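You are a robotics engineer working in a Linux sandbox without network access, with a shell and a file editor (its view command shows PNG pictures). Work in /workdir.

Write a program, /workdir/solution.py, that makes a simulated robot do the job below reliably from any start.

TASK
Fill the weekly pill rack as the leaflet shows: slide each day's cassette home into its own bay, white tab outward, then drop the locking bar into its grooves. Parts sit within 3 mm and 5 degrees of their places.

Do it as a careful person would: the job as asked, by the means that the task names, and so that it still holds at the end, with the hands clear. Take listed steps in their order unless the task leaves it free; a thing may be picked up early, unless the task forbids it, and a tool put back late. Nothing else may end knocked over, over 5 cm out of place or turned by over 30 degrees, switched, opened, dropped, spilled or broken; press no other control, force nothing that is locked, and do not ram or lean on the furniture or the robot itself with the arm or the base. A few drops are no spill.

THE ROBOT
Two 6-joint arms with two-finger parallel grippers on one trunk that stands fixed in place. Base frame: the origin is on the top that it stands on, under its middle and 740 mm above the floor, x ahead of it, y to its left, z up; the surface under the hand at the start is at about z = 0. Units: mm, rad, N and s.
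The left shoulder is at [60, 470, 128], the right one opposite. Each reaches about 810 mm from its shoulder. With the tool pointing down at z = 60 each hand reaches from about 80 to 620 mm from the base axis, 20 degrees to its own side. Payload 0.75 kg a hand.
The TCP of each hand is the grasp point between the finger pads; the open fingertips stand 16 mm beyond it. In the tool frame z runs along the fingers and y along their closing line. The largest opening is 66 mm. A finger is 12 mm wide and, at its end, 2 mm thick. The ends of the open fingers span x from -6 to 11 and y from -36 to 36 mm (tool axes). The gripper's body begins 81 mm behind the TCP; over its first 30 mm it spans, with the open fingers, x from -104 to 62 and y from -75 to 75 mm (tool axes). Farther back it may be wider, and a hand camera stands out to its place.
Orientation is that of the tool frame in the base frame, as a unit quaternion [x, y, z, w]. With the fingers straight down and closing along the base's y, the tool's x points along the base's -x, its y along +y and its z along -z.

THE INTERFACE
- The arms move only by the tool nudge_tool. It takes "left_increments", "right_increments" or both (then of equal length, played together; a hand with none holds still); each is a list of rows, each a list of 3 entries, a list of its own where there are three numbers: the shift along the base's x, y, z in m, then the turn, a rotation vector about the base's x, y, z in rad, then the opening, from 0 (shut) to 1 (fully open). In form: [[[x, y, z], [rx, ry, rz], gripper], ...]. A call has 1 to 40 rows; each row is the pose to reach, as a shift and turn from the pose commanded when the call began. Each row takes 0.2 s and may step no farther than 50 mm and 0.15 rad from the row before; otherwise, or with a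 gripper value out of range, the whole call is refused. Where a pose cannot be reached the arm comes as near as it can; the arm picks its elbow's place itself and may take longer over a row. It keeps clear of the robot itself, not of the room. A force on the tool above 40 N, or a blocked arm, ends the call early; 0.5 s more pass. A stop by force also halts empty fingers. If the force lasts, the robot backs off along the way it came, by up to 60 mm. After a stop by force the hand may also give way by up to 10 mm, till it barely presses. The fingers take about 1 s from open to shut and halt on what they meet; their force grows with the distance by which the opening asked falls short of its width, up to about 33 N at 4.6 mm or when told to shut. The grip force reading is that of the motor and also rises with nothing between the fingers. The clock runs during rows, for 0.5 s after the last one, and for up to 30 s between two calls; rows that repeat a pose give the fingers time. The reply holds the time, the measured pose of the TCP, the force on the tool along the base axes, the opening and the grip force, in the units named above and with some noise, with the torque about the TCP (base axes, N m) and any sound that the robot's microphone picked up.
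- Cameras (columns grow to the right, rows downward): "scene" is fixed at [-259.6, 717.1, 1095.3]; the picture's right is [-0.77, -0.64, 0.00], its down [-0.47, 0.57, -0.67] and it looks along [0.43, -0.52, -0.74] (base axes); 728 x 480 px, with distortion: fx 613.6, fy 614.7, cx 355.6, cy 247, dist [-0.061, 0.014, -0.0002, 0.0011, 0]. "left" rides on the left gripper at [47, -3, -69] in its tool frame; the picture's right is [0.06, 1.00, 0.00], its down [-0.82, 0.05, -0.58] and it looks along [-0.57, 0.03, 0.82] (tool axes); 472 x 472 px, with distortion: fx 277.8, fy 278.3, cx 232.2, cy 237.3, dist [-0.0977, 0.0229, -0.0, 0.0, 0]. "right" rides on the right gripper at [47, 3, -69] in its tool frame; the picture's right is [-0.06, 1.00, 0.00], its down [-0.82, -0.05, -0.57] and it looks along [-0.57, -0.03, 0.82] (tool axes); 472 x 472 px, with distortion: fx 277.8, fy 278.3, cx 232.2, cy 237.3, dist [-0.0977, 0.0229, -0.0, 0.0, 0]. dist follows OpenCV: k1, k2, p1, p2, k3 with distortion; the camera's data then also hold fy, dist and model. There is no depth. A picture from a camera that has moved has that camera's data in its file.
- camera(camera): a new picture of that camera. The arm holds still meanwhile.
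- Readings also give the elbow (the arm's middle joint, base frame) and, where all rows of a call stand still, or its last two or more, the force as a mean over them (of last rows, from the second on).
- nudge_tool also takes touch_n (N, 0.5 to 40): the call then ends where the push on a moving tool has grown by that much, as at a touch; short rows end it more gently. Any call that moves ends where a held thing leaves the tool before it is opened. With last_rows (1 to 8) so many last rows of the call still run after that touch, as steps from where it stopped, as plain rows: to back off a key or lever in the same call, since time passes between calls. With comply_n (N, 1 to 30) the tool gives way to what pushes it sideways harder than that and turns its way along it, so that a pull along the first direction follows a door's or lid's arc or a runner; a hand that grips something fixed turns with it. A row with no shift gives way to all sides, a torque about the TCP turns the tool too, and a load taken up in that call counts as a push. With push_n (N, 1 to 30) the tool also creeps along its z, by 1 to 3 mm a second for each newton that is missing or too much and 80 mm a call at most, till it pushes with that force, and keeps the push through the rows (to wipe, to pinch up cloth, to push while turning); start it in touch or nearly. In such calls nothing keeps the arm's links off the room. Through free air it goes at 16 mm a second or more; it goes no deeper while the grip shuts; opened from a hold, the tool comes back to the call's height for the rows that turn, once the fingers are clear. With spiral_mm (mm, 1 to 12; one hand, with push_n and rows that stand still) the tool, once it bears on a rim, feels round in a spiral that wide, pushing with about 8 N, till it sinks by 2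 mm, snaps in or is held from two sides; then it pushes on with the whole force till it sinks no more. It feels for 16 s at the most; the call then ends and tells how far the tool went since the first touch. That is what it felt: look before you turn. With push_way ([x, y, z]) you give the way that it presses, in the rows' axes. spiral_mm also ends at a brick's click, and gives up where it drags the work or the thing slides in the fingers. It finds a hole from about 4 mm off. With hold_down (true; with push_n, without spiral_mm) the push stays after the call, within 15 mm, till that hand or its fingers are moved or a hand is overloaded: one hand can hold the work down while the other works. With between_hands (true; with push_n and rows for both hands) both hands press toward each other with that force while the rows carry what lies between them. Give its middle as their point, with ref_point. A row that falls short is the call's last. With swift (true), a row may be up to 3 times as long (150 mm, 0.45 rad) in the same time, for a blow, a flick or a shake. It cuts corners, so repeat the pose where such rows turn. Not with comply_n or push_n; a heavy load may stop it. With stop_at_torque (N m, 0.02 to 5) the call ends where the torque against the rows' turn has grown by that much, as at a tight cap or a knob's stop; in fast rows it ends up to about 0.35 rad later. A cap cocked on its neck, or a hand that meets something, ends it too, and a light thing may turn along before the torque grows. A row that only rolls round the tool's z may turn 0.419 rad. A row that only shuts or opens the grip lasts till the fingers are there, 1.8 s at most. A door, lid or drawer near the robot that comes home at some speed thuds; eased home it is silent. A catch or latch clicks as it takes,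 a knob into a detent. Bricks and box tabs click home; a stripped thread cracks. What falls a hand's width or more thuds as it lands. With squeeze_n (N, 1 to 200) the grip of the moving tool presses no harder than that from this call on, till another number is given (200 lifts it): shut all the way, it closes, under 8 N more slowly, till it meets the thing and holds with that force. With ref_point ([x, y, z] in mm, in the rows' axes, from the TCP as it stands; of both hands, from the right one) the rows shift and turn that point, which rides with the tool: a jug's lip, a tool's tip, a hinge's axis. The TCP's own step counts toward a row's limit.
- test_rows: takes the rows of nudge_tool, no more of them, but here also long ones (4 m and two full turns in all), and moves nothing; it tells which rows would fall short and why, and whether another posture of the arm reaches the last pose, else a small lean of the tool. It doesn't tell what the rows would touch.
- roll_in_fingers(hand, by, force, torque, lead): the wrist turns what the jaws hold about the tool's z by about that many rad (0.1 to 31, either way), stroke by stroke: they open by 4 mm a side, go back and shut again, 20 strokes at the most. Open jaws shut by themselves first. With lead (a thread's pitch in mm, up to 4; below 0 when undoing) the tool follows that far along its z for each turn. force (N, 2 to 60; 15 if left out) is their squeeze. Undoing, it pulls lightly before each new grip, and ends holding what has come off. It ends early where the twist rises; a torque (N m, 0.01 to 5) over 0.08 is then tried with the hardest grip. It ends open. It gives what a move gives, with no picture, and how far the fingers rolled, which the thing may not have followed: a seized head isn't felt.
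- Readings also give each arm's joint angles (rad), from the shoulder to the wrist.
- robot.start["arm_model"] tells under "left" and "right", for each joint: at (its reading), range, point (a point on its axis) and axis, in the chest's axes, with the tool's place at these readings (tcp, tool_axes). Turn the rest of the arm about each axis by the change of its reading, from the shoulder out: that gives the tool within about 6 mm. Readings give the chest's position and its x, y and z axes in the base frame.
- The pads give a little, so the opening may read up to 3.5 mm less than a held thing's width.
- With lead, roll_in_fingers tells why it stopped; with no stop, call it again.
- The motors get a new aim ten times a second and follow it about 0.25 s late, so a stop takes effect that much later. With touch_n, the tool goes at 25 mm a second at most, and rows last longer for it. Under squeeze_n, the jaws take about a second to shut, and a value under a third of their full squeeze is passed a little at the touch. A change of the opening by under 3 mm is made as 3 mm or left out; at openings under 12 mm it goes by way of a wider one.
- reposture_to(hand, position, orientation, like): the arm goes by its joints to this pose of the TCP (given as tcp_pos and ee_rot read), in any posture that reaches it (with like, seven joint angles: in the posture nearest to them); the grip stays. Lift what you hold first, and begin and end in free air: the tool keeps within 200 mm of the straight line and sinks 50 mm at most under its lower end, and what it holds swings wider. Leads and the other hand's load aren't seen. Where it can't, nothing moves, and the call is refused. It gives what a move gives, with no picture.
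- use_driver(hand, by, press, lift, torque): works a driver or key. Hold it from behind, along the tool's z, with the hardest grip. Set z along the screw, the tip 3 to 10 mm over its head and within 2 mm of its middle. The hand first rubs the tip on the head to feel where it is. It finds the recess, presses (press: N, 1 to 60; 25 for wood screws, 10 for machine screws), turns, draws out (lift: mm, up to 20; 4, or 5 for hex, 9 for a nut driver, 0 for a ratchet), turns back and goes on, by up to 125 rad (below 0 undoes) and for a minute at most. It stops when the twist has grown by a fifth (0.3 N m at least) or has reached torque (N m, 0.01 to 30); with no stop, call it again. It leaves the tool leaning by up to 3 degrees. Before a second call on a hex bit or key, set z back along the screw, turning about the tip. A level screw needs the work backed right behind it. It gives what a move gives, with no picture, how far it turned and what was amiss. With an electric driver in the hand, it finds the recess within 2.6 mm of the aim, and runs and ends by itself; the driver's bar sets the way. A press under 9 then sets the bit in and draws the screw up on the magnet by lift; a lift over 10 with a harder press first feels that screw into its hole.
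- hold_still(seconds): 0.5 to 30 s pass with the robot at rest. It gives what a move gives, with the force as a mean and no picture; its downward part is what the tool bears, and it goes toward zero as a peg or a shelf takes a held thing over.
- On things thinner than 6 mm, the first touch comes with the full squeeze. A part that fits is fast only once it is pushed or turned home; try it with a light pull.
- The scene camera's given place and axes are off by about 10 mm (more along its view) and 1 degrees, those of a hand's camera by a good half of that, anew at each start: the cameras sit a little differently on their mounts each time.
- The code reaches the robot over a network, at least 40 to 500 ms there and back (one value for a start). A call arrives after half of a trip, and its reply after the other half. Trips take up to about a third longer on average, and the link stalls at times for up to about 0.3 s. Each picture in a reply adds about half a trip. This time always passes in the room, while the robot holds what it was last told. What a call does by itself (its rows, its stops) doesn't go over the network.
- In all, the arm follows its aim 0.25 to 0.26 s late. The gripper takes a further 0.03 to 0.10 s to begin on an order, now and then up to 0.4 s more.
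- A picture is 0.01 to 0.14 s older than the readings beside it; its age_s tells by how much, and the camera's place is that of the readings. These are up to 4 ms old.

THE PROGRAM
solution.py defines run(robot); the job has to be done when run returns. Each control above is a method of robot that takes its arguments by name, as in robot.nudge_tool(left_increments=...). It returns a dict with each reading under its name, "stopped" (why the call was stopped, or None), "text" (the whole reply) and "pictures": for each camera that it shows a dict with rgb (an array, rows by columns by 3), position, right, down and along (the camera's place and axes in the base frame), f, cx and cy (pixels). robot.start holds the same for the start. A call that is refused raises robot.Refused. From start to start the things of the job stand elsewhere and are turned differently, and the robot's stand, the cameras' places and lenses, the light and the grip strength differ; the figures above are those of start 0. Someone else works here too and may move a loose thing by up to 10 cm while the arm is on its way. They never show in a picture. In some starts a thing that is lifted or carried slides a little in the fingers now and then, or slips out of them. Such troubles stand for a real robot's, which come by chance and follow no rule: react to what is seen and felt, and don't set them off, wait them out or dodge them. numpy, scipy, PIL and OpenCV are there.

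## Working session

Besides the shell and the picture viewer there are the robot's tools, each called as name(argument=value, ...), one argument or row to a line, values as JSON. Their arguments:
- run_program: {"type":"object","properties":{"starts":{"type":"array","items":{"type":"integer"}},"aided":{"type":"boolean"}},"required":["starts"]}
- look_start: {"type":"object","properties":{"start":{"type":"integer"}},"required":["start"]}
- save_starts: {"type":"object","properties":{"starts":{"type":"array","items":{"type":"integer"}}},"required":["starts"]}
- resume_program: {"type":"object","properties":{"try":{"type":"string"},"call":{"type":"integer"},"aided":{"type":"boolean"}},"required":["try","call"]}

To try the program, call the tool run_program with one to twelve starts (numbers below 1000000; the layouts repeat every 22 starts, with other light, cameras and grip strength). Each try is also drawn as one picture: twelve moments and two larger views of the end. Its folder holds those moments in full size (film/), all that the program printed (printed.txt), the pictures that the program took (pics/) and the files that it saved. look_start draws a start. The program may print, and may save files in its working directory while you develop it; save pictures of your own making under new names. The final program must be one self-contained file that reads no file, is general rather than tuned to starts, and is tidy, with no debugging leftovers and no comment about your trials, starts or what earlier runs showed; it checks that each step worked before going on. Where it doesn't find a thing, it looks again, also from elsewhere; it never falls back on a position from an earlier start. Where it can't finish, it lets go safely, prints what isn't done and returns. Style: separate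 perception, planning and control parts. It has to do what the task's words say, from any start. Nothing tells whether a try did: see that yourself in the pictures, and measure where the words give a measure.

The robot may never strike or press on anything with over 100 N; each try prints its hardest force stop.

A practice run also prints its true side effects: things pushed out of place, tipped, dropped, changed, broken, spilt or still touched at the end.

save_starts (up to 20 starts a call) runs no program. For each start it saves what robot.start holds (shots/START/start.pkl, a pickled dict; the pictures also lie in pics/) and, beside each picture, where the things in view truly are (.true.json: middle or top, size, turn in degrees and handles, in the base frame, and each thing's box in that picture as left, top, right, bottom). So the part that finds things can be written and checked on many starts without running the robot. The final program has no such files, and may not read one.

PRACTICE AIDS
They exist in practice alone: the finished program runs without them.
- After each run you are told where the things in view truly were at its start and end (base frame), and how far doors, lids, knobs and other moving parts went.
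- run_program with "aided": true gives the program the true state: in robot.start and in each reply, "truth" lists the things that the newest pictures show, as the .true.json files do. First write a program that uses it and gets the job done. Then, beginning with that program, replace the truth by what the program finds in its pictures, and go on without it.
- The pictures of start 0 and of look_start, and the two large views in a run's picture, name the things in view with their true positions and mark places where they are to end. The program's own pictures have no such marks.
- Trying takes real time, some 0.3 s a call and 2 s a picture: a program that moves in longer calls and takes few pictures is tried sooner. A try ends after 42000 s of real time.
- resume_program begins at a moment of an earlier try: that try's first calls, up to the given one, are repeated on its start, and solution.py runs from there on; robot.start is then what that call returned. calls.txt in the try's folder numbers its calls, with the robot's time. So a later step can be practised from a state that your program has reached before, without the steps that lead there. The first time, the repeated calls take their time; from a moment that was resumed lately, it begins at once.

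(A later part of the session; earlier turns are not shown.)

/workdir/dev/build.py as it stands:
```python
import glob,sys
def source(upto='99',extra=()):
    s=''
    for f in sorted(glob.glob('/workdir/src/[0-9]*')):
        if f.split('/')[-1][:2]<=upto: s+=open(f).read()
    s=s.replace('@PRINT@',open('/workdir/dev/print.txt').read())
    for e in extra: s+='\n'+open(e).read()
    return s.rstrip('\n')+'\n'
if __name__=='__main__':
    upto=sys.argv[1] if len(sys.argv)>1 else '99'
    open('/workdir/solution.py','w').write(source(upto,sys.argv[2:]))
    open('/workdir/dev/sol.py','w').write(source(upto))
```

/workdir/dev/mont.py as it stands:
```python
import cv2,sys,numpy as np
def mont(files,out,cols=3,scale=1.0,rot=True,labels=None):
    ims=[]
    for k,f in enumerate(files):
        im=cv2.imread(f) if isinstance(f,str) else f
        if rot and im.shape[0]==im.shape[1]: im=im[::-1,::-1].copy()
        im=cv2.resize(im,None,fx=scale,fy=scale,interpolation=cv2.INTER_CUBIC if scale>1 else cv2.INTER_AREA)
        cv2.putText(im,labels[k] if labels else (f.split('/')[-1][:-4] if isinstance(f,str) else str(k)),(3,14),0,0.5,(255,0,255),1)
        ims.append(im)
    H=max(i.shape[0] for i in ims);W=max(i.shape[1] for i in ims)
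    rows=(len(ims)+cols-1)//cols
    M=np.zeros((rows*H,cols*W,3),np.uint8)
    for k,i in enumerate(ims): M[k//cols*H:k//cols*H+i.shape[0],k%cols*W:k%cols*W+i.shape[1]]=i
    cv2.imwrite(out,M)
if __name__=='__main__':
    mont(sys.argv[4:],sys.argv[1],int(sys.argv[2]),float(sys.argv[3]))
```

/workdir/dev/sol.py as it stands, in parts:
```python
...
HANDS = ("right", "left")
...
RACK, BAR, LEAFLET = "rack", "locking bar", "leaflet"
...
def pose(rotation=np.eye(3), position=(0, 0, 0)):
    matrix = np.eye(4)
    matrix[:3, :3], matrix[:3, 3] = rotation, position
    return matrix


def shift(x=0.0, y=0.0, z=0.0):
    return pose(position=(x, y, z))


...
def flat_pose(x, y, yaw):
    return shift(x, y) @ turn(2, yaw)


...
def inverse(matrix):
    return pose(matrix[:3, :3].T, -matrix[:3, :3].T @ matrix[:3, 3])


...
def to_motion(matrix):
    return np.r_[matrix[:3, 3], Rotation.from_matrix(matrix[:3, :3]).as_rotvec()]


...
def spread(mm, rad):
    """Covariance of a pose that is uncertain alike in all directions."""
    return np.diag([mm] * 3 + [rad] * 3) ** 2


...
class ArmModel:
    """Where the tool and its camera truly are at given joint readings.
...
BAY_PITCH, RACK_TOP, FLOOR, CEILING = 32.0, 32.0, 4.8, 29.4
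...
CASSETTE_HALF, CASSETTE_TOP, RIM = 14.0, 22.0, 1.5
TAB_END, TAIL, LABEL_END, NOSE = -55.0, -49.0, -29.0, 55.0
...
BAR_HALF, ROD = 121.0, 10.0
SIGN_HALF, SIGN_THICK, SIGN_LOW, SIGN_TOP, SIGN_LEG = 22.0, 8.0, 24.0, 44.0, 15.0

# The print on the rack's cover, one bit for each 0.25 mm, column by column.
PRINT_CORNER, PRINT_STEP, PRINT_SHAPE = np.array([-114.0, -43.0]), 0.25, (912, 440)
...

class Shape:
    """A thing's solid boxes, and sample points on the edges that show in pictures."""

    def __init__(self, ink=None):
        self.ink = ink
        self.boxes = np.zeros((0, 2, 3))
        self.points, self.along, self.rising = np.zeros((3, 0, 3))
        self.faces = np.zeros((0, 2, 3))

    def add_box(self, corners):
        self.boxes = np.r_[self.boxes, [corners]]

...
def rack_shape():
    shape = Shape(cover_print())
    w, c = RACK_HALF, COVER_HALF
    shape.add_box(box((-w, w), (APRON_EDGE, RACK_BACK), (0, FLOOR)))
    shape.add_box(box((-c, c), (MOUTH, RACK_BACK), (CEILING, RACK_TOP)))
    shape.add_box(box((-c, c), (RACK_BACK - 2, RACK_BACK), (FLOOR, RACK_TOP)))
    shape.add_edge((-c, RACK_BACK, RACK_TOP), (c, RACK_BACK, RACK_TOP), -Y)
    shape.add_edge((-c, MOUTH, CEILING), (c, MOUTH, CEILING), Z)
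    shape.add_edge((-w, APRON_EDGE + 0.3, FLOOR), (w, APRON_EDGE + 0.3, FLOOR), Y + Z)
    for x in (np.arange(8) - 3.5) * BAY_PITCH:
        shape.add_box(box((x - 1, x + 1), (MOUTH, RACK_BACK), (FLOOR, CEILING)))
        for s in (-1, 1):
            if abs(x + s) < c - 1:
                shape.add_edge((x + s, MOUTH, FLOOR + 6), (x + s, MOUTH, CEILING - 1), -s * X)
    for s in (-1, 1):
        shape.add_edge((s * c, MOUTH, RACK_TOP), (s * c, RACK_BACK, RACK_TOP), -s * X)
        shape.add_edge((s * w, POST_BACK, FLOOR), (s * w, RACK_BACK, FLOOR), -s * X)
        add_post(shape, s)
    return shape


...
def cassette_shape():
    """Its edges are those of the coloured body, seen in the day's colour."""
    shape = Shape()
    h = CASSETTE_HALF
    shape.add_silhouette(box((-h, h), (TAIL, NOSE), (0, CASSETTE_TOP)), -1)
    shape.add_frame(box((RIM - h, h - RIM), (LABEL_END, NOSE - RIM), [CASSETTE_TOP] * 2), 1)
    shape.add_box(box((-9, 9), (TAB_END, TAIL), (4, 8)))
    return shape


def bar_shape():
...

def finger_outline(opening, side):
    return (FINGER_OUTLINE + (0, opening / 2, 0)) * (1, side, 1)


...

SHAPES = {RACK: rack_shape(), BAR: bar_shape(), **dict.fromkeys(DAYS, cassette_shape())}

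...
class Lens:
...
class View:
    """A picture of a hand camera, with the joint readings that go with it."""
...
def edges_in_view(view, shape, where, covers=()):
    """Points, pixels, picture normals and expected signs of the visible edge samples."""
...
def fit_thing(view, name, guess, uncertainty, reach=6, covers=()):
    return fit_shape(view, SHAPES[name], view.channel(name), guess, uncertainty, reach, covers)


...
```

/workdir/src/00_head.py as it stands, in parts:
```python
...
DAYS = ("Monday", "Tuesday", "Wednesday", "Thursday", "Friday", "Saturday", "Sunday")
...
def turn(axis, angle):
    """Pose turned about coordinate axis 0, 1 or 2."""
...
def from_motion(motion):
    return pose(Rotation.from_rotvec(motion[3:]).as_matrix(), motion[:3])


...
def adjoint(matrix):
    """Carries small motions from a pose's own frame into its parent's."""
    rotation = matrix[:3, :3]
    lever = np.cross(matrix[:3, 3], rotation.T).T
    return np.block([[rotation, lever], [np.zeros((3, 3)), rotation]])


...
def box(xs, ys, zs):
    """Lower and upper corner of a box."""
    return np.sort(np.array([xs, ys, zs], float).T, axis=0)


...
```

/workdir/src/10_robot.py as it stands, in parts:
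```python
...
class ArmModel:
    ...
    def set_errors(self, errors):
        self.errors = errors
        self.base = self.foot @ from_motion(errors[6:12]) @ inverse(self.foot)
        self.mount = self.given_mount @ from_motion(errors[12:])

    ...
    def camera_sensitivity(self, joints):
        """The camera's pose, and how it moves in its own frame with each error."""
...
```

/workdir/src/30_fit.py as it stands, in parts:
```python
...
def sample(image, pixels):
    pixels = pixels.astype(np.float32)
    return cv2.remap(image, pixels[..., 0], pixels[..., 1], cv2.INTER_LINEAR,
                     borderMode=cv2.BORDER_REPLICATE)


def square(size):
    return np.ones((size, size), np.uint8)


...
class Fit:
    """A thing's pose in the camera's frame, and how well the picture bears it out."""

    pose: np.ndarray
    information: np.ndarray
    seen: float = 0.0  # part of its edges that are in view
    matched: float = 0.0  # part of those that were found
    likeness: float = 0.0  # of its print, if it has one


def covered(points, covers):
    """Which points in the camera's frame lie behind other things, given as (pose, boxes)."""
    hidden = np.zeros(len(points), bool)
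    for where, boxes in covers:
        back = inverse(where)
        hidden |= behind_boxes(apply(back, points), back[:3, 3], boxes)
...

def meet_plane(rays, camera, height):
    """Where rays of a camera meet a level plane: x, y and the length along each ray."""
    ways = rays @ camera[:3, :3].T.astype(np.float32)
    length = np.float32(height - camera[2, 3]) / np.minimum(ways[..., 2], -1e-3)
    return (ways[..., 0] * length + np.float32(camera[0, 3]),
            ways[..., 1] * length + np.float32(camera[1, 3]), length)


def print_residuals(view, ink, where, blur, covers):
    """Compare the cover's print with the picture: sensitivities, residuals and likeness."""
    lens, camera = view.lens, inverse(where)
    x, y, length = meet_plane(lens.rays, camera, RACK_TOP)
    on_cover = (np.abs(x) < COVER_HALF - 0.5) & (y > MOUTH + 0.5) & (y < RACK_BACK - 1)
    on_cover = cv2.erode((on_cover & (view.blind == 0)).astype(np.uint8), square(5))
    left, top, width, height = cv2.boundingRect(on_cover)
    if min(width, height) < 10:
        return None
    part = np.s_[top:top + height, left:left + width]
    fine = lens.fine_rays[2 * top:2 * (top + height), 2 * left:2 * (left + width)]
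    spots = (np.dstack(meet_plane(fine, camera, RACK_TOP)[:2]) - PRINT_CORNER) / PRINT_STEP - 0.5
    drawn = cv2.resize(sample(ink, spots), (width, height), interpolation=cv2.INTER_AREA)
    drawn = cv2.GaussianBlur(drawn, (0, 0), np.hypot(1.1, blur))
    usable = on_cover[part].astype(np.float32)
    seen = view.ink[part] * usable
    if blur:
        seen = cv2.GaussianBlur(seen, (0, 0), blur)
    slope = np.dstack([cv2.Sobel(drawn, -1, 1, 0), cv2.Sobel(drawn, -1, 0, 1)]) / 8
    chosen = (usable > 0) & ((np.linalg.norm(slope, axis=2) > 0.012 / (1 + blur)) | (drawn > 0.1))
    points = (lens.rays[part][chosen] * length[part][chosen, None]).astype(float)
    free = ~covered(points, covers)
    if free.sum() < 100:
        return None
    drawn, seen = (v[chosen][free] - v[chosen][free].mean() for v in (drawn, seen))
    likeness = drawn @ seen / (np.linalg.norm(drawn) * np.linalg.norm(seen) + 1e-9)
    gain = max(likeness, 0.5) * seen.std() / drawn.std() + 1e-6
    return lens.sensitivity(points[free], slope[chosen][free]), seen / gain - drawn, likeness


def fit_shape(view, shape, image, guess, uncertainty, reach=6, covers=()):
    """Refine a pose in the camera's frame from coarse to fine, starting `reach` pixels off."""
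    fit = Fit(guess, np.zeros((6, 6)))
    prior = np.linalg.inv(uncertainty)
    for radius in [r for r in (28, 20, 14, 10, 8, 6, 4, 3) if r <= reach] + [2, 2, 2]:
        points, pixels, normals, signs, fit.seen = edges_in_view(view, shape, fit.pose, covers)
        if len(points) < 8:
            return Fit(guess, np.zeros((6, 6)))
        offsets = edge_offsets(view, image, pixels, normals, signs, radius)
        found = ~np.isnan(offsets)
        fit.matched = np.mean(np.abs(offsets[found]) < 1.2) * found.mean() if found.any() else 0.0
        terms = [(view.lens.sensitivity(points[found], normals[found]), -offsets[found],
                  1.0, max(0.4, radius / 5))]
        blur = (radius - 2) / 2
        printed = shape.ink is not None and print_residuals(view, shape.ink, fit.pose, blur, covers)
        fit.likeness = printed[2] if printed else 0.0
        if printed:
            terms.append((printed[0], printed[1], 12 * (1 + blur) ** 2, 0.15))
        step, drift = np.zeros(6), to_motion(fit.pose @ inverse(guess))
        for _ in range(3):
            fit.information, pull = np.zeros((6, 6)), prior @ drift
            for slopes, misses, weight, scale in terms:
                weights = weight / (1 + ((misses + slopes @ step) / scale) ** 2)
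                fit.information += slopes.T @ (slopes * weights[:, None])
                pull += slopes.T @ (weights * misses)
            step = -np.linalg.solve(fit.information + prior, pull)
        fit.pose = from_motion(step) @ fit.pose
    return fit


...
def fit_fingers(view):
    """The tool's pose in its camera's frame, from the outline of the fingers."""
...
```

View /workdir/v/a.png

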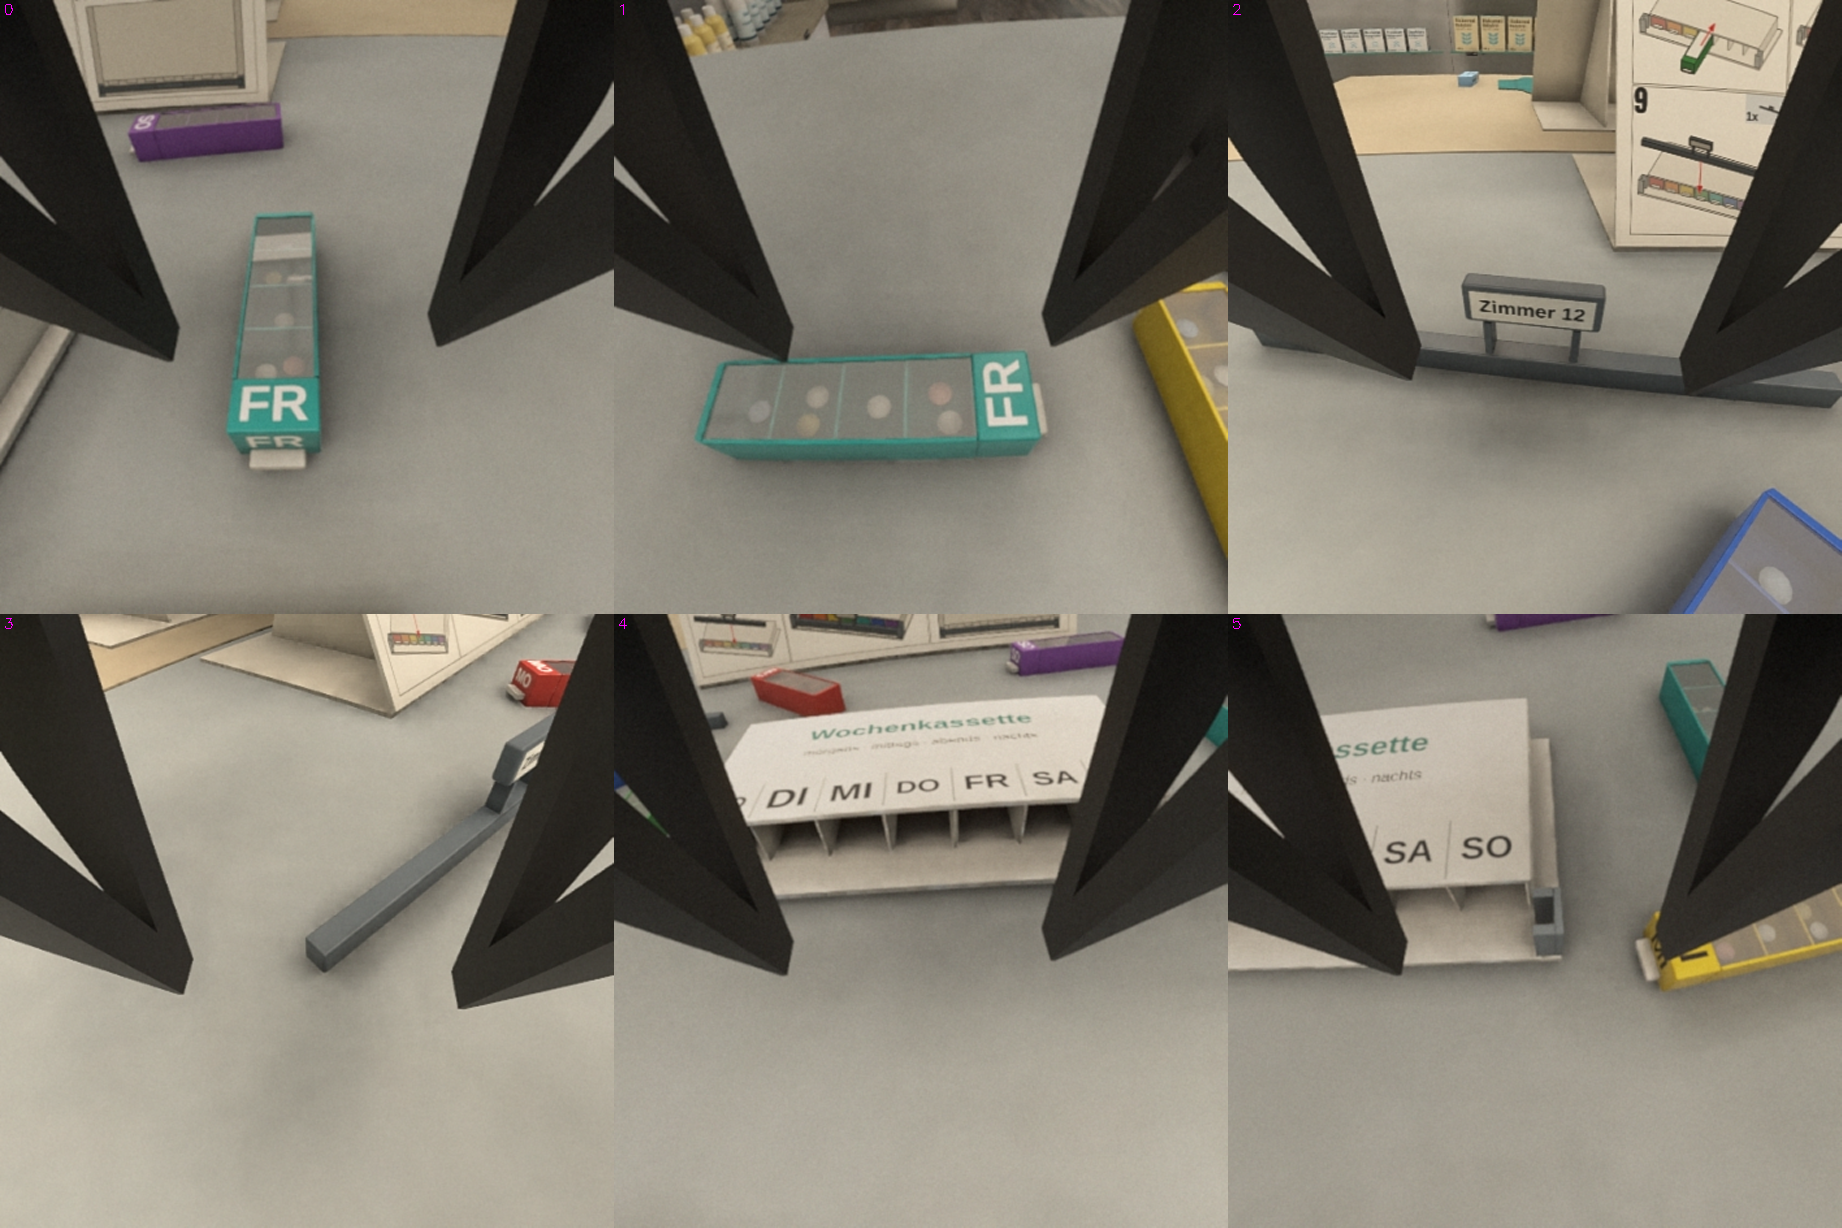

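```bash
cd /workdir && cat > dev/tools.py <<'E'
import pickle,sys,cv2,numpy as np,time
sys.path.insert(0,'/workdir/dev')
import sol
from sol import *
from mont import mont
np.set_printoptions(precision=2,suppress=True,linewidth=170)
def tname(n):
    if 'rack' in n: return RACK
    if 'bar' in n: return BAR
    if 'leaflet' in n: return LEAFLET
    return n.split()[0].capitalize()
def truth_poses(tr):
    return {tname(t['name']):shift(0,0,t['foot_top_z'][0])@flat_pose(t['centre'][0],t['centre'][1],np.radians(t['yaw'])) for t in tr}
def draw(view,items,scale=2,extra=None):
    im=np.clip(view.rgb[...,::-1],0,255).astype(np.uint8)
    im=cv2.resize(im,None,fx=scale,fy=scale,interpolation=cv2.INTER_CUBIC)
    for shape,where in items:
        _,px,_,_,_=edges_in_view(view,shape,where)
        for p in px:
            cv2.circle(im,tuple(np.round(((p+0.5)*scale-0.5)*16).astype(int)),10,(255,0,255),-1,cv2.LINE_AA,4)
    return im
E
cat > dev/t1.py <<'E'
from tools import *
st=pickle.load(open('/workdir/shots/1/start.pkl','rb'))
L=pickle.load(open('/workdir/runs/003_start1/log.pkl','rb'))
lens=Lens(st['pictures']['right'])
M={h:ArmModel(st,h) for h in HANDS}
T=truth_poses(L[2][3]['truth'])
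ims=[]
for i,names in ((14,[RACK]),(18,[RACK]),(26,[RACK]),(34,['Friday','Sunday']),(36,['Friday']),(41,[BAR])):
    _,h,tag,o=L[i]
    t0=time.time()
    v=View(h,lens,M[h],o['pictures'][h],66)
    t1=time.time()
    items=[]
    for n in names:
        g=inverse(v.camera)@T[n]
        f=fit_thing(v,n,g,spread(10,0.06),28)
        print(i,n,round(f.seen,2),round(f.matched,2),round(f.likeness,2),to_motion(f.pose@inverse(g)),round(t1-t0,2),round(time.time()-t1,2))
        items.append((SHAPES[n],f.pose))
    ims.append(draw(v,items))
mont(ims,'/workdir/v/a.png',3,0.65)
E
python dev/build.py && python dev/t1.py
```

```text
14 rack 0.85 0.56 0.99 [-3.68 14.21 -5.82  0.07 -0.05  0.01] 0.02 0.2
18 rack 0.46 0.28 0.47 [59.03 14.19 -6.28  0.07 -0.27  0.09] 0.02 0.14
26 rack 0.4 0.85 0.99 [-3.06 12.63 -4.02  0.07 -0.06  0.01] 0.02 0.11
34 Friday 1.0 0.81 0.0 [-0.57  2.4  -3.08  0.04 -0.05  0.02] 0.02 0.01
34 Sunday 1.0 0.78 0.0 [ 5.5   0.22  1.94  0.04 -0.06  0.04] 0.02 0.03
36 Friday 0.94 0.76 0.0 [ 5.22  5.79  2.4  -0.01 -0.07 -0.  ] 0.02 0.01
41 locking bar 0.91 0.51 0.0 [-2.71  3.1   3.33  0.06  0.04  0.07] 0.02 0.02
```

View /workdir/v/a.png

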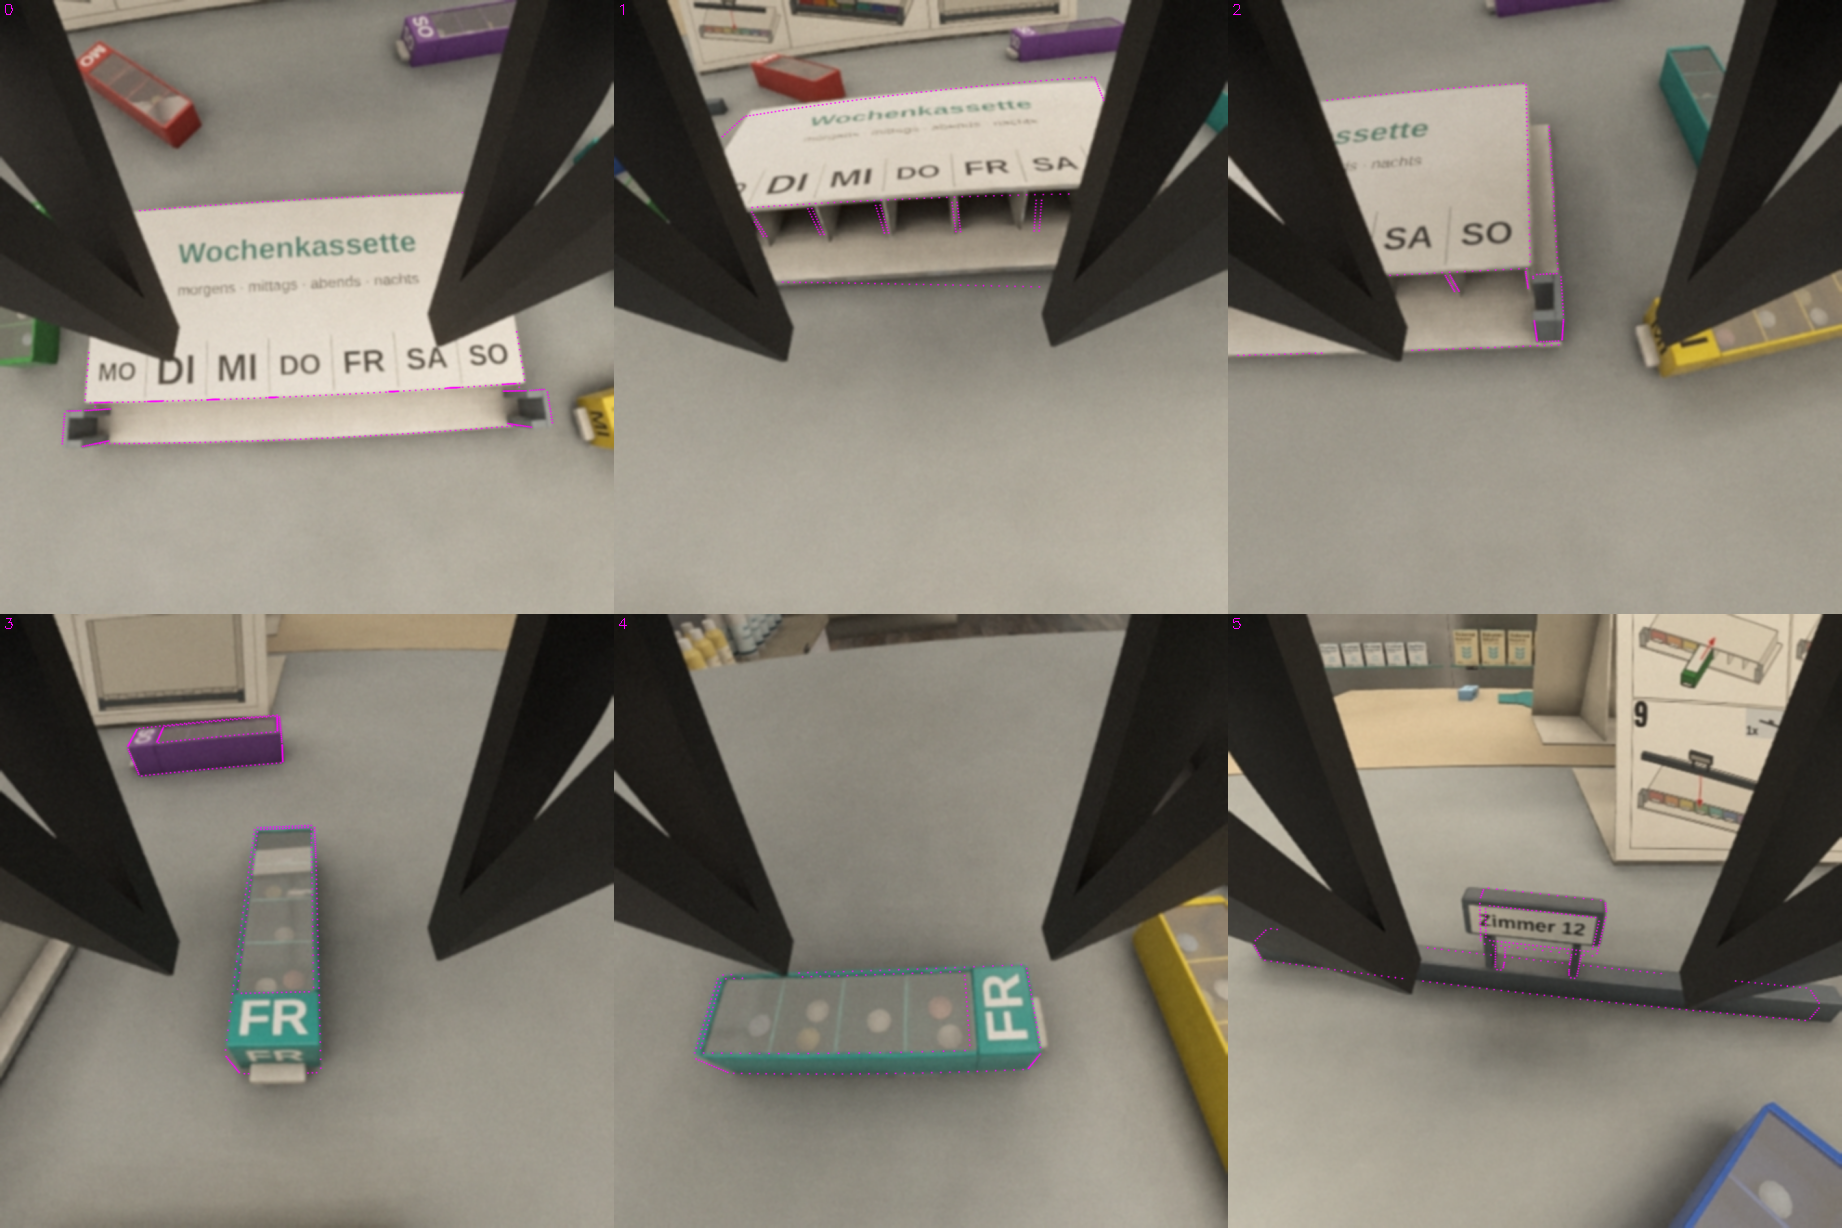

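```bash
cd /workdir && cat > dev/t2.py <<'E'
from tools import *
import json
st=pickle.load(open('/workdir/shots/1/start.pkl','rb'))
L=pickle.load(open('/workdir/runs/003_start1/log.pkl','rb'))
print([t for t in L[2][3]['truth'] if 'leaf' in t['name'] or 'bar' in t['name']])
ims=[L[i][3]['pictures']['right']['rgb'][...,::-1].copy() for i in (2,4,6)]
mont(ims,'/workdir/v/a.png',3,1.0)
print(st.keys(), st['pictures']['right'].keys())
E
python dev/t2.py; ls shots/1 shots/1/pics; head -c 600 shots/1/pics/000_right.true.json
```

```text
[{'name': 'locking bar', 'centre': [446.0, 155.0, 22.0], 'size': [242.0, 10.0, 44.0], 'yaw': -102.0, 'tilt': 0, 'foot_top_z': [0.0, 44.0]}, {'name': 'leaflet', 'centre': [624.0, -116.0, 133.0], 'size': [420.0, 193.0, 265.0], 'yaw': -92.0, 'tilt': 0, 'foot_top_z': [0.0, 265.0]}]
dict_keys(['stopped', 'text', 't', 'left_tcp_pos', 'left_ee_rot', 'left_ft_force', 'left_wrist_torque', 'left_grip_width', 'left_gripper_force', 'left_joint angles', 'left_elbow', 'right_tcp_pos', 'right_ee_rot', 'right_ft_force', 'right_wrist_torque', 'right_grip_width', 'right_gripper_force', 'right_joint angles', 'right_elbow', 'chest position', 'chest axes', 'pictures', 'arm_model']) dict_keys(['position', 'right', 'down', 'along', 'f', 'cx', 'cy', 'fy', 'dist', 'model', 'age_s', 'rgb'])
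shots/1:
pics
start.pkl

shots/1/pics:
000_left.json
000_left.png
000_left.true.json
000_right.json
000_right.png
000_right.true.json
000_scene.json
000_scene.png
000_scene.true.json
{"time_s": 0.0, "things": [{"name": "weekly pill rack", "centre": [255.0, -124.0, 16.0], "size": [249.0, 132.0, 32.0], "yaw": -96.0, "tilt": 0, "foot_top_z": [0.0, 32.0], "box": [-14, -12, 295, 102]}, {"name": "monday pill cassette", "centre": [444.0, -27.0, 11.0], "size": [28.0, 110.0, 22.0], "yaw": 132.0, "tilt": 0, "foot_top_z": [0.0, 22.0], "box": [209, 153, 292, 236]}, {"name": "tuesday pill cassette", "centre": [185.0, 275.0, 11.0], "size": [28.0, 110.0, 22.0], "yaw": -53.0, "tilt": 0, "foot_top_z": [0.0, 22.0]}, {"name": "wednesday pill cassette", "centre": [173.0, -328.0, 11.0], "size"
```

View /workdir/v/a.png

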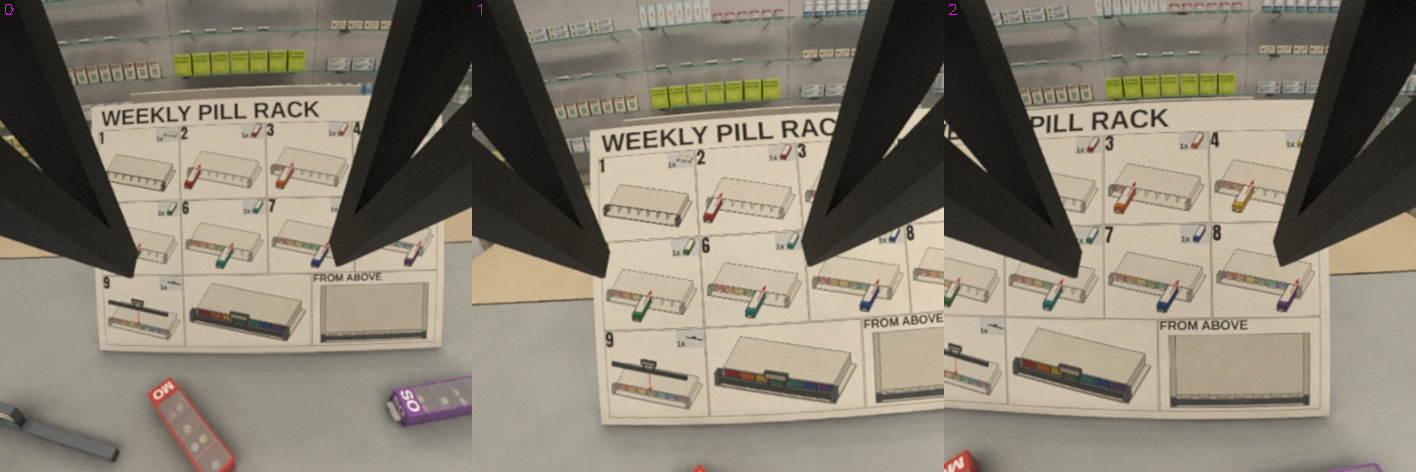

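```bash
cd /workdir && python - <<'E'
import re
s=open('src/20_models.in').read()
a=s.index('# The print on the rack'); b=s.index('class Shape:')
s=s[:a]+'''LEAFLET_HALF, LEAFLET_LENGTH, LEAFLET_FRONT, LEAFLET_LEAN = 210.0, 297.0, -96.0, 0.47
LEAFLET_FACE = shift(0, LEAFLET_FRONT) @ turn(0, np.pi / 2 - LEAFLET_LEAN)

# What is printed on the rack's cover and on the leaflet: packed bits, column by column.
COVER_BITS = (
@PRINT@)
LEAFLET_BITS = (
@LEAFLET@)


def bay_x(day):
    return (DAYS.index(day) - 3) * BAY_PITCH


class Pattern:
    """A flat image on a thing, centred on the origin of `frame`, with rows along its y."""

    def __init__(self, frame, width, height, step):
        self.frame, self.step = frame, step
        self.half = np.array([width, height]) / 2
        self.x, self.y = np.meshgrid(*(np.arange(step / 2 - h, h, step) for h in self.half))
        self.image = np.zeros(self.x.shape, np.float32)

    def unpack(self, text):
        bits = np.unpackbits(np.frombuffer(zlib.decompress(base64.b64decode(text)), np.uint8))
        self.image[:] = bits[:self.image.size].reshape(self.image.T.shape).T

    def coarse(self, step):
        size = tuple(np.round(2 * self.half / step).astype(int))
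        return cv2.GaussianBlur(cv2.resize(self.image, size, interpolation=cv2.INTER_AREA),
                                (0, 0), 1.0)


def cover_print():
    """How dark the ink is on the rack's cover, from 0 to 1."""
    ink = Pattern(shift(0, 12, RACK_TOP), 228, 110, 0.25)
    ink.unpack(COVER_BITS)
    ink.image[ink.y > -12] *= 0.75
    lines = (np.abs(ink.x % BAY_PITCH - BAY_PITCH / 2) < 0.25) & (np.abs(ink.x) < 100)
    ink.image[lines & (np.abs(ink.y + 38.1) < 13.5)] = 0.36
    ink.image = cv2.GaussianBlur(ink.image, (0, 0), 0.8)
    return ink


def leaflet_print():
    ink = Pattern(LEAFLET_FACE @ shift(0, 148), 2 * LEAFLET_HALF, 296, 2.0)
    ink.unpack(LEAFLET_BITS)
    return ink


def strip_pattern(frame, width, height, border):
    """A plain rectangle on empty ground."""
    strip = Pattern(frame, width + 2 * border, height + 2 * border, 1.0)
    strip.image[(np.abs(strip.x) < width / 2) & (np.abs(strip.y) < height / 2)] = 1
    return strip


'''+s[b:]
s=s.replace('''    def __init__(self, ink=None):
        self.ink = ink
''','''    def __init__(self, pattern=None, printed=False):
        self.pattern, self.printed = pattern, printed
''').replace('shape = Shape(cover_print())','shape = Shape(cover_print(), printed=True)')
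s=s.replace('''    shape = Shape()
    h = CASSETTE_HALF
''','''    h = CASSETTE_HALF
    shape = Shape(strip_pattern(shift(0, (TAIL + NOSE) / 2, CASSETTE_TOP / 2), 34, 106, 10))
''').replace('''    shape = Shape()
    half = SIGN_THICK / 2
''','''    shape = Shape(strip_pattern(shift(0, 0, ROD / 2), 2 * BAR_HALF, ROD + 2, 14))
    half = SIGN_THICK / 2
''').replace('''def finger_outline(''','''def leaflet_shape():
    """The sheet on its stand, as a flight of steps."""
    shape = Shape(leaflet_print(), printed=True)
    for low in np.arange(0, LEAFLET_LENGTH * np.cos(LEAFLET_LEAN), 19):
        front = LEAFLET_FRONT + (low + 9) * np.tan(LEAFLET_LEAN)
        shape.add_box(box((-LEAFLET_HALF, LEAFLET_HALF), (front, -LEAFLET_FRONT), (low, low + 19)))
    return shape


def finger_outline(''',1).replace('''SHAPES = {RACK: rack_shape(), BAR: bar_shape(), **dict.fromkeys(DAYS, cassette_shape())}''','''SHAPES = {RACK: rack_shape(), LEAFLET: leaflet_shape(), BAR: bar_shape(),
          **dict.fromkeys(DAYS, cassette_shape())}''')
open('src/20_models.in','w').write(s)

s=open('src/30_fit.py').read()
a=s.index('def meet_plane'); b=s.index('    usable = on_cover[part]')
s=s[:a]+'''def meet_plane(rays, plane):
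    """Where a camera's rays meet a frame's x-y plane: the spots on it, and the rays' lengths."""
    camera = inverse(plane).astype(np.float32)
    ways = rays @ camera[:3, :3].T
    length = -camera[2, 3] / np.minimum(ways[..., 2], -1e-3)
    return ways[..., :2] * length[..., None] + camera[:2, 3], length


def print_residuals(view, ink, where, blur, covers):
    """Compare a print with the picture: sensitivities, residuals and likeness."""
    lens, plane = view.lens, where @ ink.frame
    spots, length = meet_plane(lens.rays, plane)
    on_cover = (np.abs(spots) < ink.half - 1.5).all(2) & (length > 0) & (view.blind == 0)
    on_cover = cv2.erode(on_cover.astype(np.uint8), square(5))
    left, top, width, height = cv2.boundingRect(on_cover)
    if min(width, height) < 10:
        return None
    part = np.s_[top:top + height, left:left + width]
    spots = meet_plane(lens.fine_rays[2 * top:2 * (top + height), 2 * left:2 * (left + width)],
                       plane)[0]
    drawn = cv2.resize(sample(ink.image, (spots + ink.half) / ink.step - 0.5), (width, height),
                       interpolation=cv2.INTER_AREA)
    drawn = cv2.GaussianBlur(drawn, (0, 0), np.hypot(1.1, blur))
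'''+s[b:]
s=s.replace('on_cover','on_print')
s=s.replace("printed = shape.ink is not None and print_residuals(view, shape.ink, fit.pose, blur, covers)","printed = shape.printed and print_residuals(view, shape.pattern, fit.pose, blur, covers)")
open('src/30_fit.py','w').write(s)
s=open('dev/build.py').read()
s=s.replace("    for e in extra","    s=s.replace('@LEAFLET@',open('/workdir/dev/leaflet.txt').read())\n    for e in extra")
open('dev/build.py','w').write(s)
import zlib,base64,numpy as np
open('dev/leaflet.txt','w').write('    "%s"'%base64.b64encode(zlib.compress(np.packbits(np.zeros(210*148,np.uint8)).tobytes())).decode())
E
cat > src/50_map.py <<'E'
# ======================================================================================
# Map
# ======================================================================================

ON_TABLE = np.diag([30, 30, 0.1, 0.002, 0.002, 0.3]) ** 2  # what is known of a thing lying flat
ENCODER_JITTER = spread(0.25, 0.001)


class Map:
    """One Kalman filter over both arms' errors and the poses of all things.

    Its state also holds the error of the newest view alone, which the encoders' coarse
    steps cause.  A thing's part of the state is a small motion in the thing's own frame.
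    """

    def __init__(self, models):
        self.models, self.poses = models, {}
        sizes = {**dict.fromkeys(HANDS, 18), "view": 6, **dict.fromkeys(SHAPES, 6)}
        ends = np.cumsum(list(sizes.values()))
        self.slots = {key: slice(end - size, end) for (key, size), end in zip(sizes.items(), ends)}
        self.covariance = np.zeros((ends[-1], ends[-1]))
        self.view, self.jitter = None, np.zeros(6)
        for hand in HANDS:
            self._reset(hand, np.diag(ArmModel.ERROR_SIZES**2))

    def _reset(self, key, covariance):
        slot = self.slots[key]
        self.covariance[slot], self.covariance[:, slot] = 0, 0
        self.covariance[slot, slot] = covariance

    def put(self, name, where, uncertainty):
        self.poses[name] = where
        self._reset(name, uncertainty)

    def forget(self, name):
        self.poses.pop(name, None)

    def loosen(self, name, mm, rad):
        """Allow for a thing having been nudged along the table."""
        slot = self.slots[name]
        self.covariance[slot, slot] += np.diag([mm, mm, 0, 0, 0, rad]) ** 2

    def begin_view(self, view):
        self.view, self.jitter = view, np.zeros(6)
        self._reset("view", ENCODER_JITTER)
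        slot = self.slots[view.hand]
        drift = 0.01 * ArmModel.ERROR_SIZES * (np.arange(18) < 12)
        self.covariance[slot, slot] += np.diag(drift**2)

    def camera(self):
        """The best estimate of the newest view's camera pose."""
        return self.view.camera @ from_motion(self.jitter)

    def _observe_thing(self, name):
        camera, by_errors = self.view.model.camera_sensitivity(self.view.joints)
        where = inverse(camera @ from_motion(self.jitter)) @ self.poses[name]
        slopes = np.zeros((6, len(self.covariance)))
        slopes[:, self.slots[self.view.hand]] = -by_errors
        slopes[:, self.slots["view"]] = -np.eye(6)
        slopes[:, self.slots[name]] = adjoint(where)
        return where, slopes

    def _observe_fingers(self):
        slopes = np.zeros((6, len(self.covariance)))
        slopes[:, self.slots[self.view.hand]][:, 12:] = -np.eye(6)
        return inverse(self.view.model.mount), slopes

    def expect(self, name):
        """A thing's pose in the newest view's camera frame, and the covariance of that."""
        where, slopes = self._observe_thing(name)
        return where, slopes @ self.covariance @ slopes.T

    def surprise(self, name, fit):
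        """Squared Mahalanobis distance of a fit from what is expected."""
        where, uncertainty = self.expect(name)
        miss = to_motion(fit.pose @ inverse(where))
        return miss @ np.linalg.solve(uncertainty + fit.covariance(), miss)

    def _advance(self, step):
        for hand, model in self.models.items():
            model.set_errors(model.errors + step[self.slots[hand]])
        self.jitter = self.jitter + step[self.slots["view"]]
        for name in self.poses:
            self.poses[name] = self.poses[name] @ from_motion(step[self.slots[name]])

    def _update(self, observe, fit):
        moved, noise = np.zeros(len(self.covariance)), fit.covariance()
        for _ in range(3):
            where, slopes = observe()
            shared = slopes @ self.covariance
            gain = np.linalg.solve(shared @ slopes.T + noise, shared).T
            total = gain @ (to_motion(fit.pose @ inverse(where)) + slopes @ moved)
            self._advance(total - moved)
            moved = total
        self.covariance -= gain @ shared
        self.covariance = (self.covariance + self.covariance.T) / 2

    def add_thing(self, name, fit):
        self._update(lambda: self._observe_thing(name), fit)

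    def add_fingers(self, fit):
        self._update(self._observe_fingers, fit)


E
python - <<'E'
s=open('/workdir/src/30_fit.py').read()
s=s.replace('''    likeness: float = 0.0  # of its print, if it has one
''','''    likeness: float = 0.0  # of its print, if it has one
    roughness: float = 0.2  # how far the model may be from the real thing

    def covariance(self):
        own = adjoint(self.pose)
        floor = own @ spread(self.roughness, self.roughness / 150) @ own.T
        return np.linalg.inv(0.1 * self.information + np.linalg.inv(spread(200, 1.0))) + floor
''')
open('/workdir/src/30_fit.py','w').write(s)
E
cat > dev/t3.py <<'E'
from tools import *
st=pickle.load(open('/workdir/shots/1/start.pkl','rb'))
L0=pickle.load(open('/workdir/runs/003_start1/log.pkl','rb'))
L=pickle.load(open('/workdir/runs/004_start1/log.pkl','rb'))
lens=Lens(st['pictures']['right'])
M={h:ArmModel(st,h) for h in HANDS}
T=truth_poses(L0[2][3]['truth'])
mp=Map(M); mp.put(RACK,T[RACK],ON_TABLE)
w=66
for e in L:
    if e[0]=='move': w=e[4][e[1]+'_grip_width']
    elif e[2]=='fing' and w>15:
        v=View(e[1],lens,M[e[1]],e[3]['pictures'][e[1]],w); mp.begin_view(v)
        f=fit_fingers(v); mp.add_fingers(f); print(e[1],w,round(f.matched,2),M[e[1]].errors[12:]*[1,1,1,1e3,1e3,1e3])
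for i,e in enumerate(L+L0):
    if e[0]=='pic' and e[2] in('rack',):
        v=View(e[1],lens,M[e[1]],e[3]['pictures'][e[1]],66); mp.begin_view(v)
        g,U=mp.expect(RACK)
        f=fit_thing(v,RACK,g,4*U+spread(1,.01),20)
        s=mp.surprise(RACK,f); d=to_motion(inverse(g)@f.pose)*[1,1,1,1e3,1e3,1e3]
        print(i,e[1],'%.2f %.2f %.2f'%(f.seen,f.matched,f.likeness),round(s,1),d.round(1))
        if f.likeness>.85: mp.add_thing(RACK,f)
print(to_motion(inverse(T[RACK])@mp.poses[RACK]))
for h in HANDS: print(M[h].errors*np.r_[[1e3]*6,1,1,1,[1e3]*3,1,1,1,[1e3]*3])
pickle.dump({h:M[h].errors for h in HANDS},open('err1.pkl','wb'))
E
python dev/build.py && cd dev && python t3.py
```

```text
right 66.0 1.0 [-0.3  -2.35  0.5  -1.88  1.08  3.48]
right 53.0 1.0 [-0.31 -2.42  0.55 -2.67  1.29  3.82]
right 40.0 1.0 [-0.33 -2.42  0.56 -2.85  1.42  4.04]
right 28.1 1.0 [-0.34 -2.42  0.54 -2.94  1.6   4.2 ]
right 66.0 1.0 [-0.35 -2.46  0.56 -3.3   1.71  4.13]
left 66.0 1.0 [-0.1   3.33  4.91 -4.33  8.76  9.5 ]
left 53.0 0.99 [-0.35  3.28  4.94 -5.06 11.68 10.  ]
left 40.0 1.0 [-0.46  3.27  4.94 -5.26 13.06 10.22]
left 28.1 1.0 [-0.52  3.28  4.9  -5.31 13.87 10.26]
left 66.0 1.0 [-0.57  3.24  4.93 -5.73 14.39 10.23]
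2 right 0.81 0.71 0.98 4.3 [ 14.3  -8.3   1.7 -72.1 -35.3 -13.7]
4 right 0.57 0.86 0.99 0.8 [-0.6  0.3  0.4  2.1 -0.2  1.4]
6 right 0.74 0.91 0.99 1.4 [-0.5 -1.1 -1.1 -4.9 -2.4  4.1]
44 right 0.72 0.77 0.99 1.6 [ 0.5 -0.6  0.1 -3.6 -3.4 -1.4]
46 right 0.65 0.76 0.99 0.5 [ 0.1  0.1  0.4 -2.2 -0.2 -0.2]
48 right 0.50 0.84 0.98 1.0 [-0.3  0.2 -0.1  2.5 -1.2  0.5]
50 right 0.87 0.77 0.99 0.7 [ 0.5  0.   0.2 -0.4 -2.  -0.4]
52 right 0.93 0.64 0.99 0.4 [ 0.2 -0.1 -0.1  2.8 -1.5 -0.2]
54 right 0.80 0.88 0.99 1.7 [-0.6  0.  -0.1  0.8  1.   2.3]
92 right 0.72 0.88 0.99 0.8 [-0.4 -0.1 -0.3  0.1  0.6  0.2]
94 right 0.65 0.82 0.99 0.2 [-0.1 -0.  -0.1 -0.   1.4  0.1]
96 right 0.75 0.90 0.99 0.3 [ 0.1 -0.2 -0.2 -0.2  0.6  0. ]
98 right 0.49 0.88 0.99 1.9 [ 0.6 -0.3 -0.1 -1.2 -2.2 -1.7]
100 right 0.94 0.77 0.99 0.3 [ 0.1 -0.   0.2 -1.6  0.2 -0.4]
102 right 0.65 0.81 0.99 0.3 [ 0.2 -0.2  0.1 -0.7 -0.5 -0.9]
104 right 0.74 0.74 0.99 0.9 [ 0.4  0.2 -0.1 -0.2 -0.2  0. ]
106 right 0.75 0.79 0.99 2.0 [-0.4  0.2  0.3  0.3  0.2 -0.9]
108 right 0.73 0.87 0.99 1.3 [ 0.   0.1 -0.5  2.3 -0.   1. ]
110 right 0.37 0.97 0.99 1.0 [-0.5  0.   0.2 -0.3  0.8 -0. ]
112 right 0.97 0.74 0.99 0.7 [-0.2  0.2  0.   0.7 -1.7 -0.7]
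114 right 0.73 0.79 0.99 0.7 [ 0.4 -0.1  0.  -0.4 -1.3 -0.1]
116 right 0.95 0.83 0.99 0.7 [-0.1 -0.1  0.2  1.5 -0.4  0.9]
118 right 0.66 0.76 0.99 1.2 [ 0.2 -0.3 -0.4 -0.6  0.3 -0.1]
120 right 0.89 0.79 0.99 0.4 [ 0.3 -0.1 -0.  -1.3 -1.9  0. ]
122 right 0.64 0.86 0.99 2.7 [ 0.3  0.5 -0.2  0.5 -1.4 -1.8]
124 right 0.72 0.82 0.99 0.2 [-0.2  0.   0.   0.1  0.3  0.9]
126 right 0.92 0.84 0.99 1.7 [-0.5 -0.3  0.4  0.   1.   0.3]
128 right 0.95 0.80 0.99 0.4 [-0.2  0.2  0.1 -0.  -0.2  0.1]
130 right 0.75 0.85 0.99 0.9 [ 0.2 -0.2 -0.3 -2.8  1.9 -0.3]
132 right 0.97 0.83 0.98 2.2 [-0.4  0.3  0.3  1.8 -1.1  0.1]
134 right 0.88 0.81 0.99 0.1 [ 0.  -0.  -0.1  0.2  0.4  0.7]
136 right 0.69 0.87 0.99 0.3 [ 0.2  0.1 -0.2  0.9 -0.8 -0.1]
138 right 0.24 0.96 0.99 0.6 [ 0.2  0.1  0.  -1.5  0.6 -0.1]
140 right 0.87 0.85 0.99 0.2 [ 0.1 -0.   0.   1.1 -0.4  0.5]
142 right 0.70 0.79 0.99 0.6 [ 0.3 -0.1  0.1 -1.  -1.1 -0.7]
144 right 0.68 0.82 0.99 1.1 [ 0.1 -0.4 -0.3 -1.   0.8 -1.2]
146 right 0.74 0.84 0.99 0.4 [-0.   0.  -0.2  0.2  1.1  1.1]
148 right 0.61 0.81 0.99 0.7 [-0.3 -0.1  0.1  1.3 -1.  -0. ]
150 right 0.89 0.89 0.99 0.5 [-0.1  0.3 -0.1 -0.5  1.4  1.6]
152 right 0.81 0.82 0.99 0.8 [ 0.1 -0.4  0.1 -1.6  0.4 -0.1]
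154 right 0.82 0.80 0.99 1.2 [-0.1  0.1 -0.4  0.4 -0.   1.1]
156 right 0.61 0.61 0.99 0.2 [ 0.2 -0.1  0.  -0.5 -0.   0.2]
158 right 0.96 0.82 0.99 0.8 [ 0.2  0.4  0.2  0.3  0.6 -0. ]
160 right 0.95 0.77 0.99 0.3 [-0.1  0.   0.2  0.1 -1.3  0.4]
178 left 0.55 0.28 0.33 16.6 [-11.1  -9.1  -8.  100.   63.7 -47.8]
180 left 0.92 0.81 0.98 3.6 [-11.3 -16.8  -1.2 -21.2  39.7 -46.4]
182 left 0.78 0.86 0.98 1.7 [ 0.1  1.8  0.5  5.4 -3.2  3.6]
214 left 0.71 0.87 0.99 1.5 [-0.8 -0.7  0.1  3.5 -0.2 -1.8]
216 left 0.91 0.87 0.98 2.5 [ 0.2  1.2 -0.4  2.8  2.7  2. ]
218 left 0.77 0.85 0.98 4.2 [ 0.1  1.2  0.2 -0.7  0.8  1.5]
220 left 0.89 0.84 0.98 1.3 [ 0.1 -0.4 -0.5 -2.6  1.   0.2]
222 left 0.97 0.84 0.98 0.4 [ 0.2 -0.2 -0.3 -2.3  0.2  0.2]
224 left 0.68 0.90 0.98 0.3 [ 0.  -0.1  0.2 -0.9 -0.  -0.4]
262 left 0.48 0.85 0.98 0.5 [-0.   0.1 -0.1 -2.3 -0.1 -0.4]
264 left 0.73 0.80 0.97 0.3 [-0.2  0.   0.2 -1.2  0.5 -0.5]
266 left 0.75 0.81 0.98 0.5 [-0.4 -0.  -0.2 -0.8  0.6 -0.1]
268 left 0.80 0.87 0.98 0.5 [ 0.1 -0.2  0.4 -1.9  0.1  0.2]
270 left 0.63 0.87 0.98 0.7 [-0.3 -0.2  0.2  0.2  0.1 -0. ]
272 left 0.85 0.86 0.98 0.7 [ 0.2 -0.1 -0.2 -1.4  1.3  0.5]
274 left 0.41 0.96 0.99 0.7 [ 0.1 -0.3 -0.1  1.  -0.3  0.3]
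302 right 0.96 0.69 0.99 0.3 [ 0.1 -0.3 -0.1 -1.2  0.4 -0.1]
304 right 0.85 0.57 0.99 0.8 [-0.1  0.4  0.2  0.5  0.4 -0.3]
306 right 0.75 0.80 0.99 1.1 [-0.3 -0.3  0.2  0.8 -0.7  0.1]
308 right 0.47 0.97 0.99 0.7 [-0.1  0.2  0.2  2.1 -0.6 -1. ]
310 right 0.45 0.96 0.98 1.1 [-0.2 -0.1  0.5  2.2  0.7 -0.4]
312 right 0.44 0.85 0.98 0.9 [ 0.1 -0.6 -0.1  0.   0.5  1. ]
314 right 0.46 0.89 0.99 0.4 [-0.  -0.2  0.2 -1.6  0.1  0.1]
316 right 0.41 0.85 0.99 1.2 [ 0.1  0.1  0.5 -1.7  0.1 -0.4]
318 right 0.91 0.77 0.98 2.4 [ 0.7  0.1  0.2  0.6 -3.8 -0.9]
320 right 0.60 0.83 0.98 0.5 [-0.1 -0.1 -0.2  1.  -1.   0.4]
[-1.99 11.35  0.01 -0.    0.    0.  ]
[ 12.51   1.53  -5.81 -33.69 -59.48 -17.97  -0.42   1.16  -2.39   1.41   1.49   1.53  -0.42  -2.74   0.98  -4.07   3.57   4.65]
[ -4.71   6.46 -13.42   0.65 -28.65  54.18   0.41  -1.1   -3.3   -2.1   -0.61   0.58  -0.7    3.07   5.14  -8.07  16.72  10.46]
```

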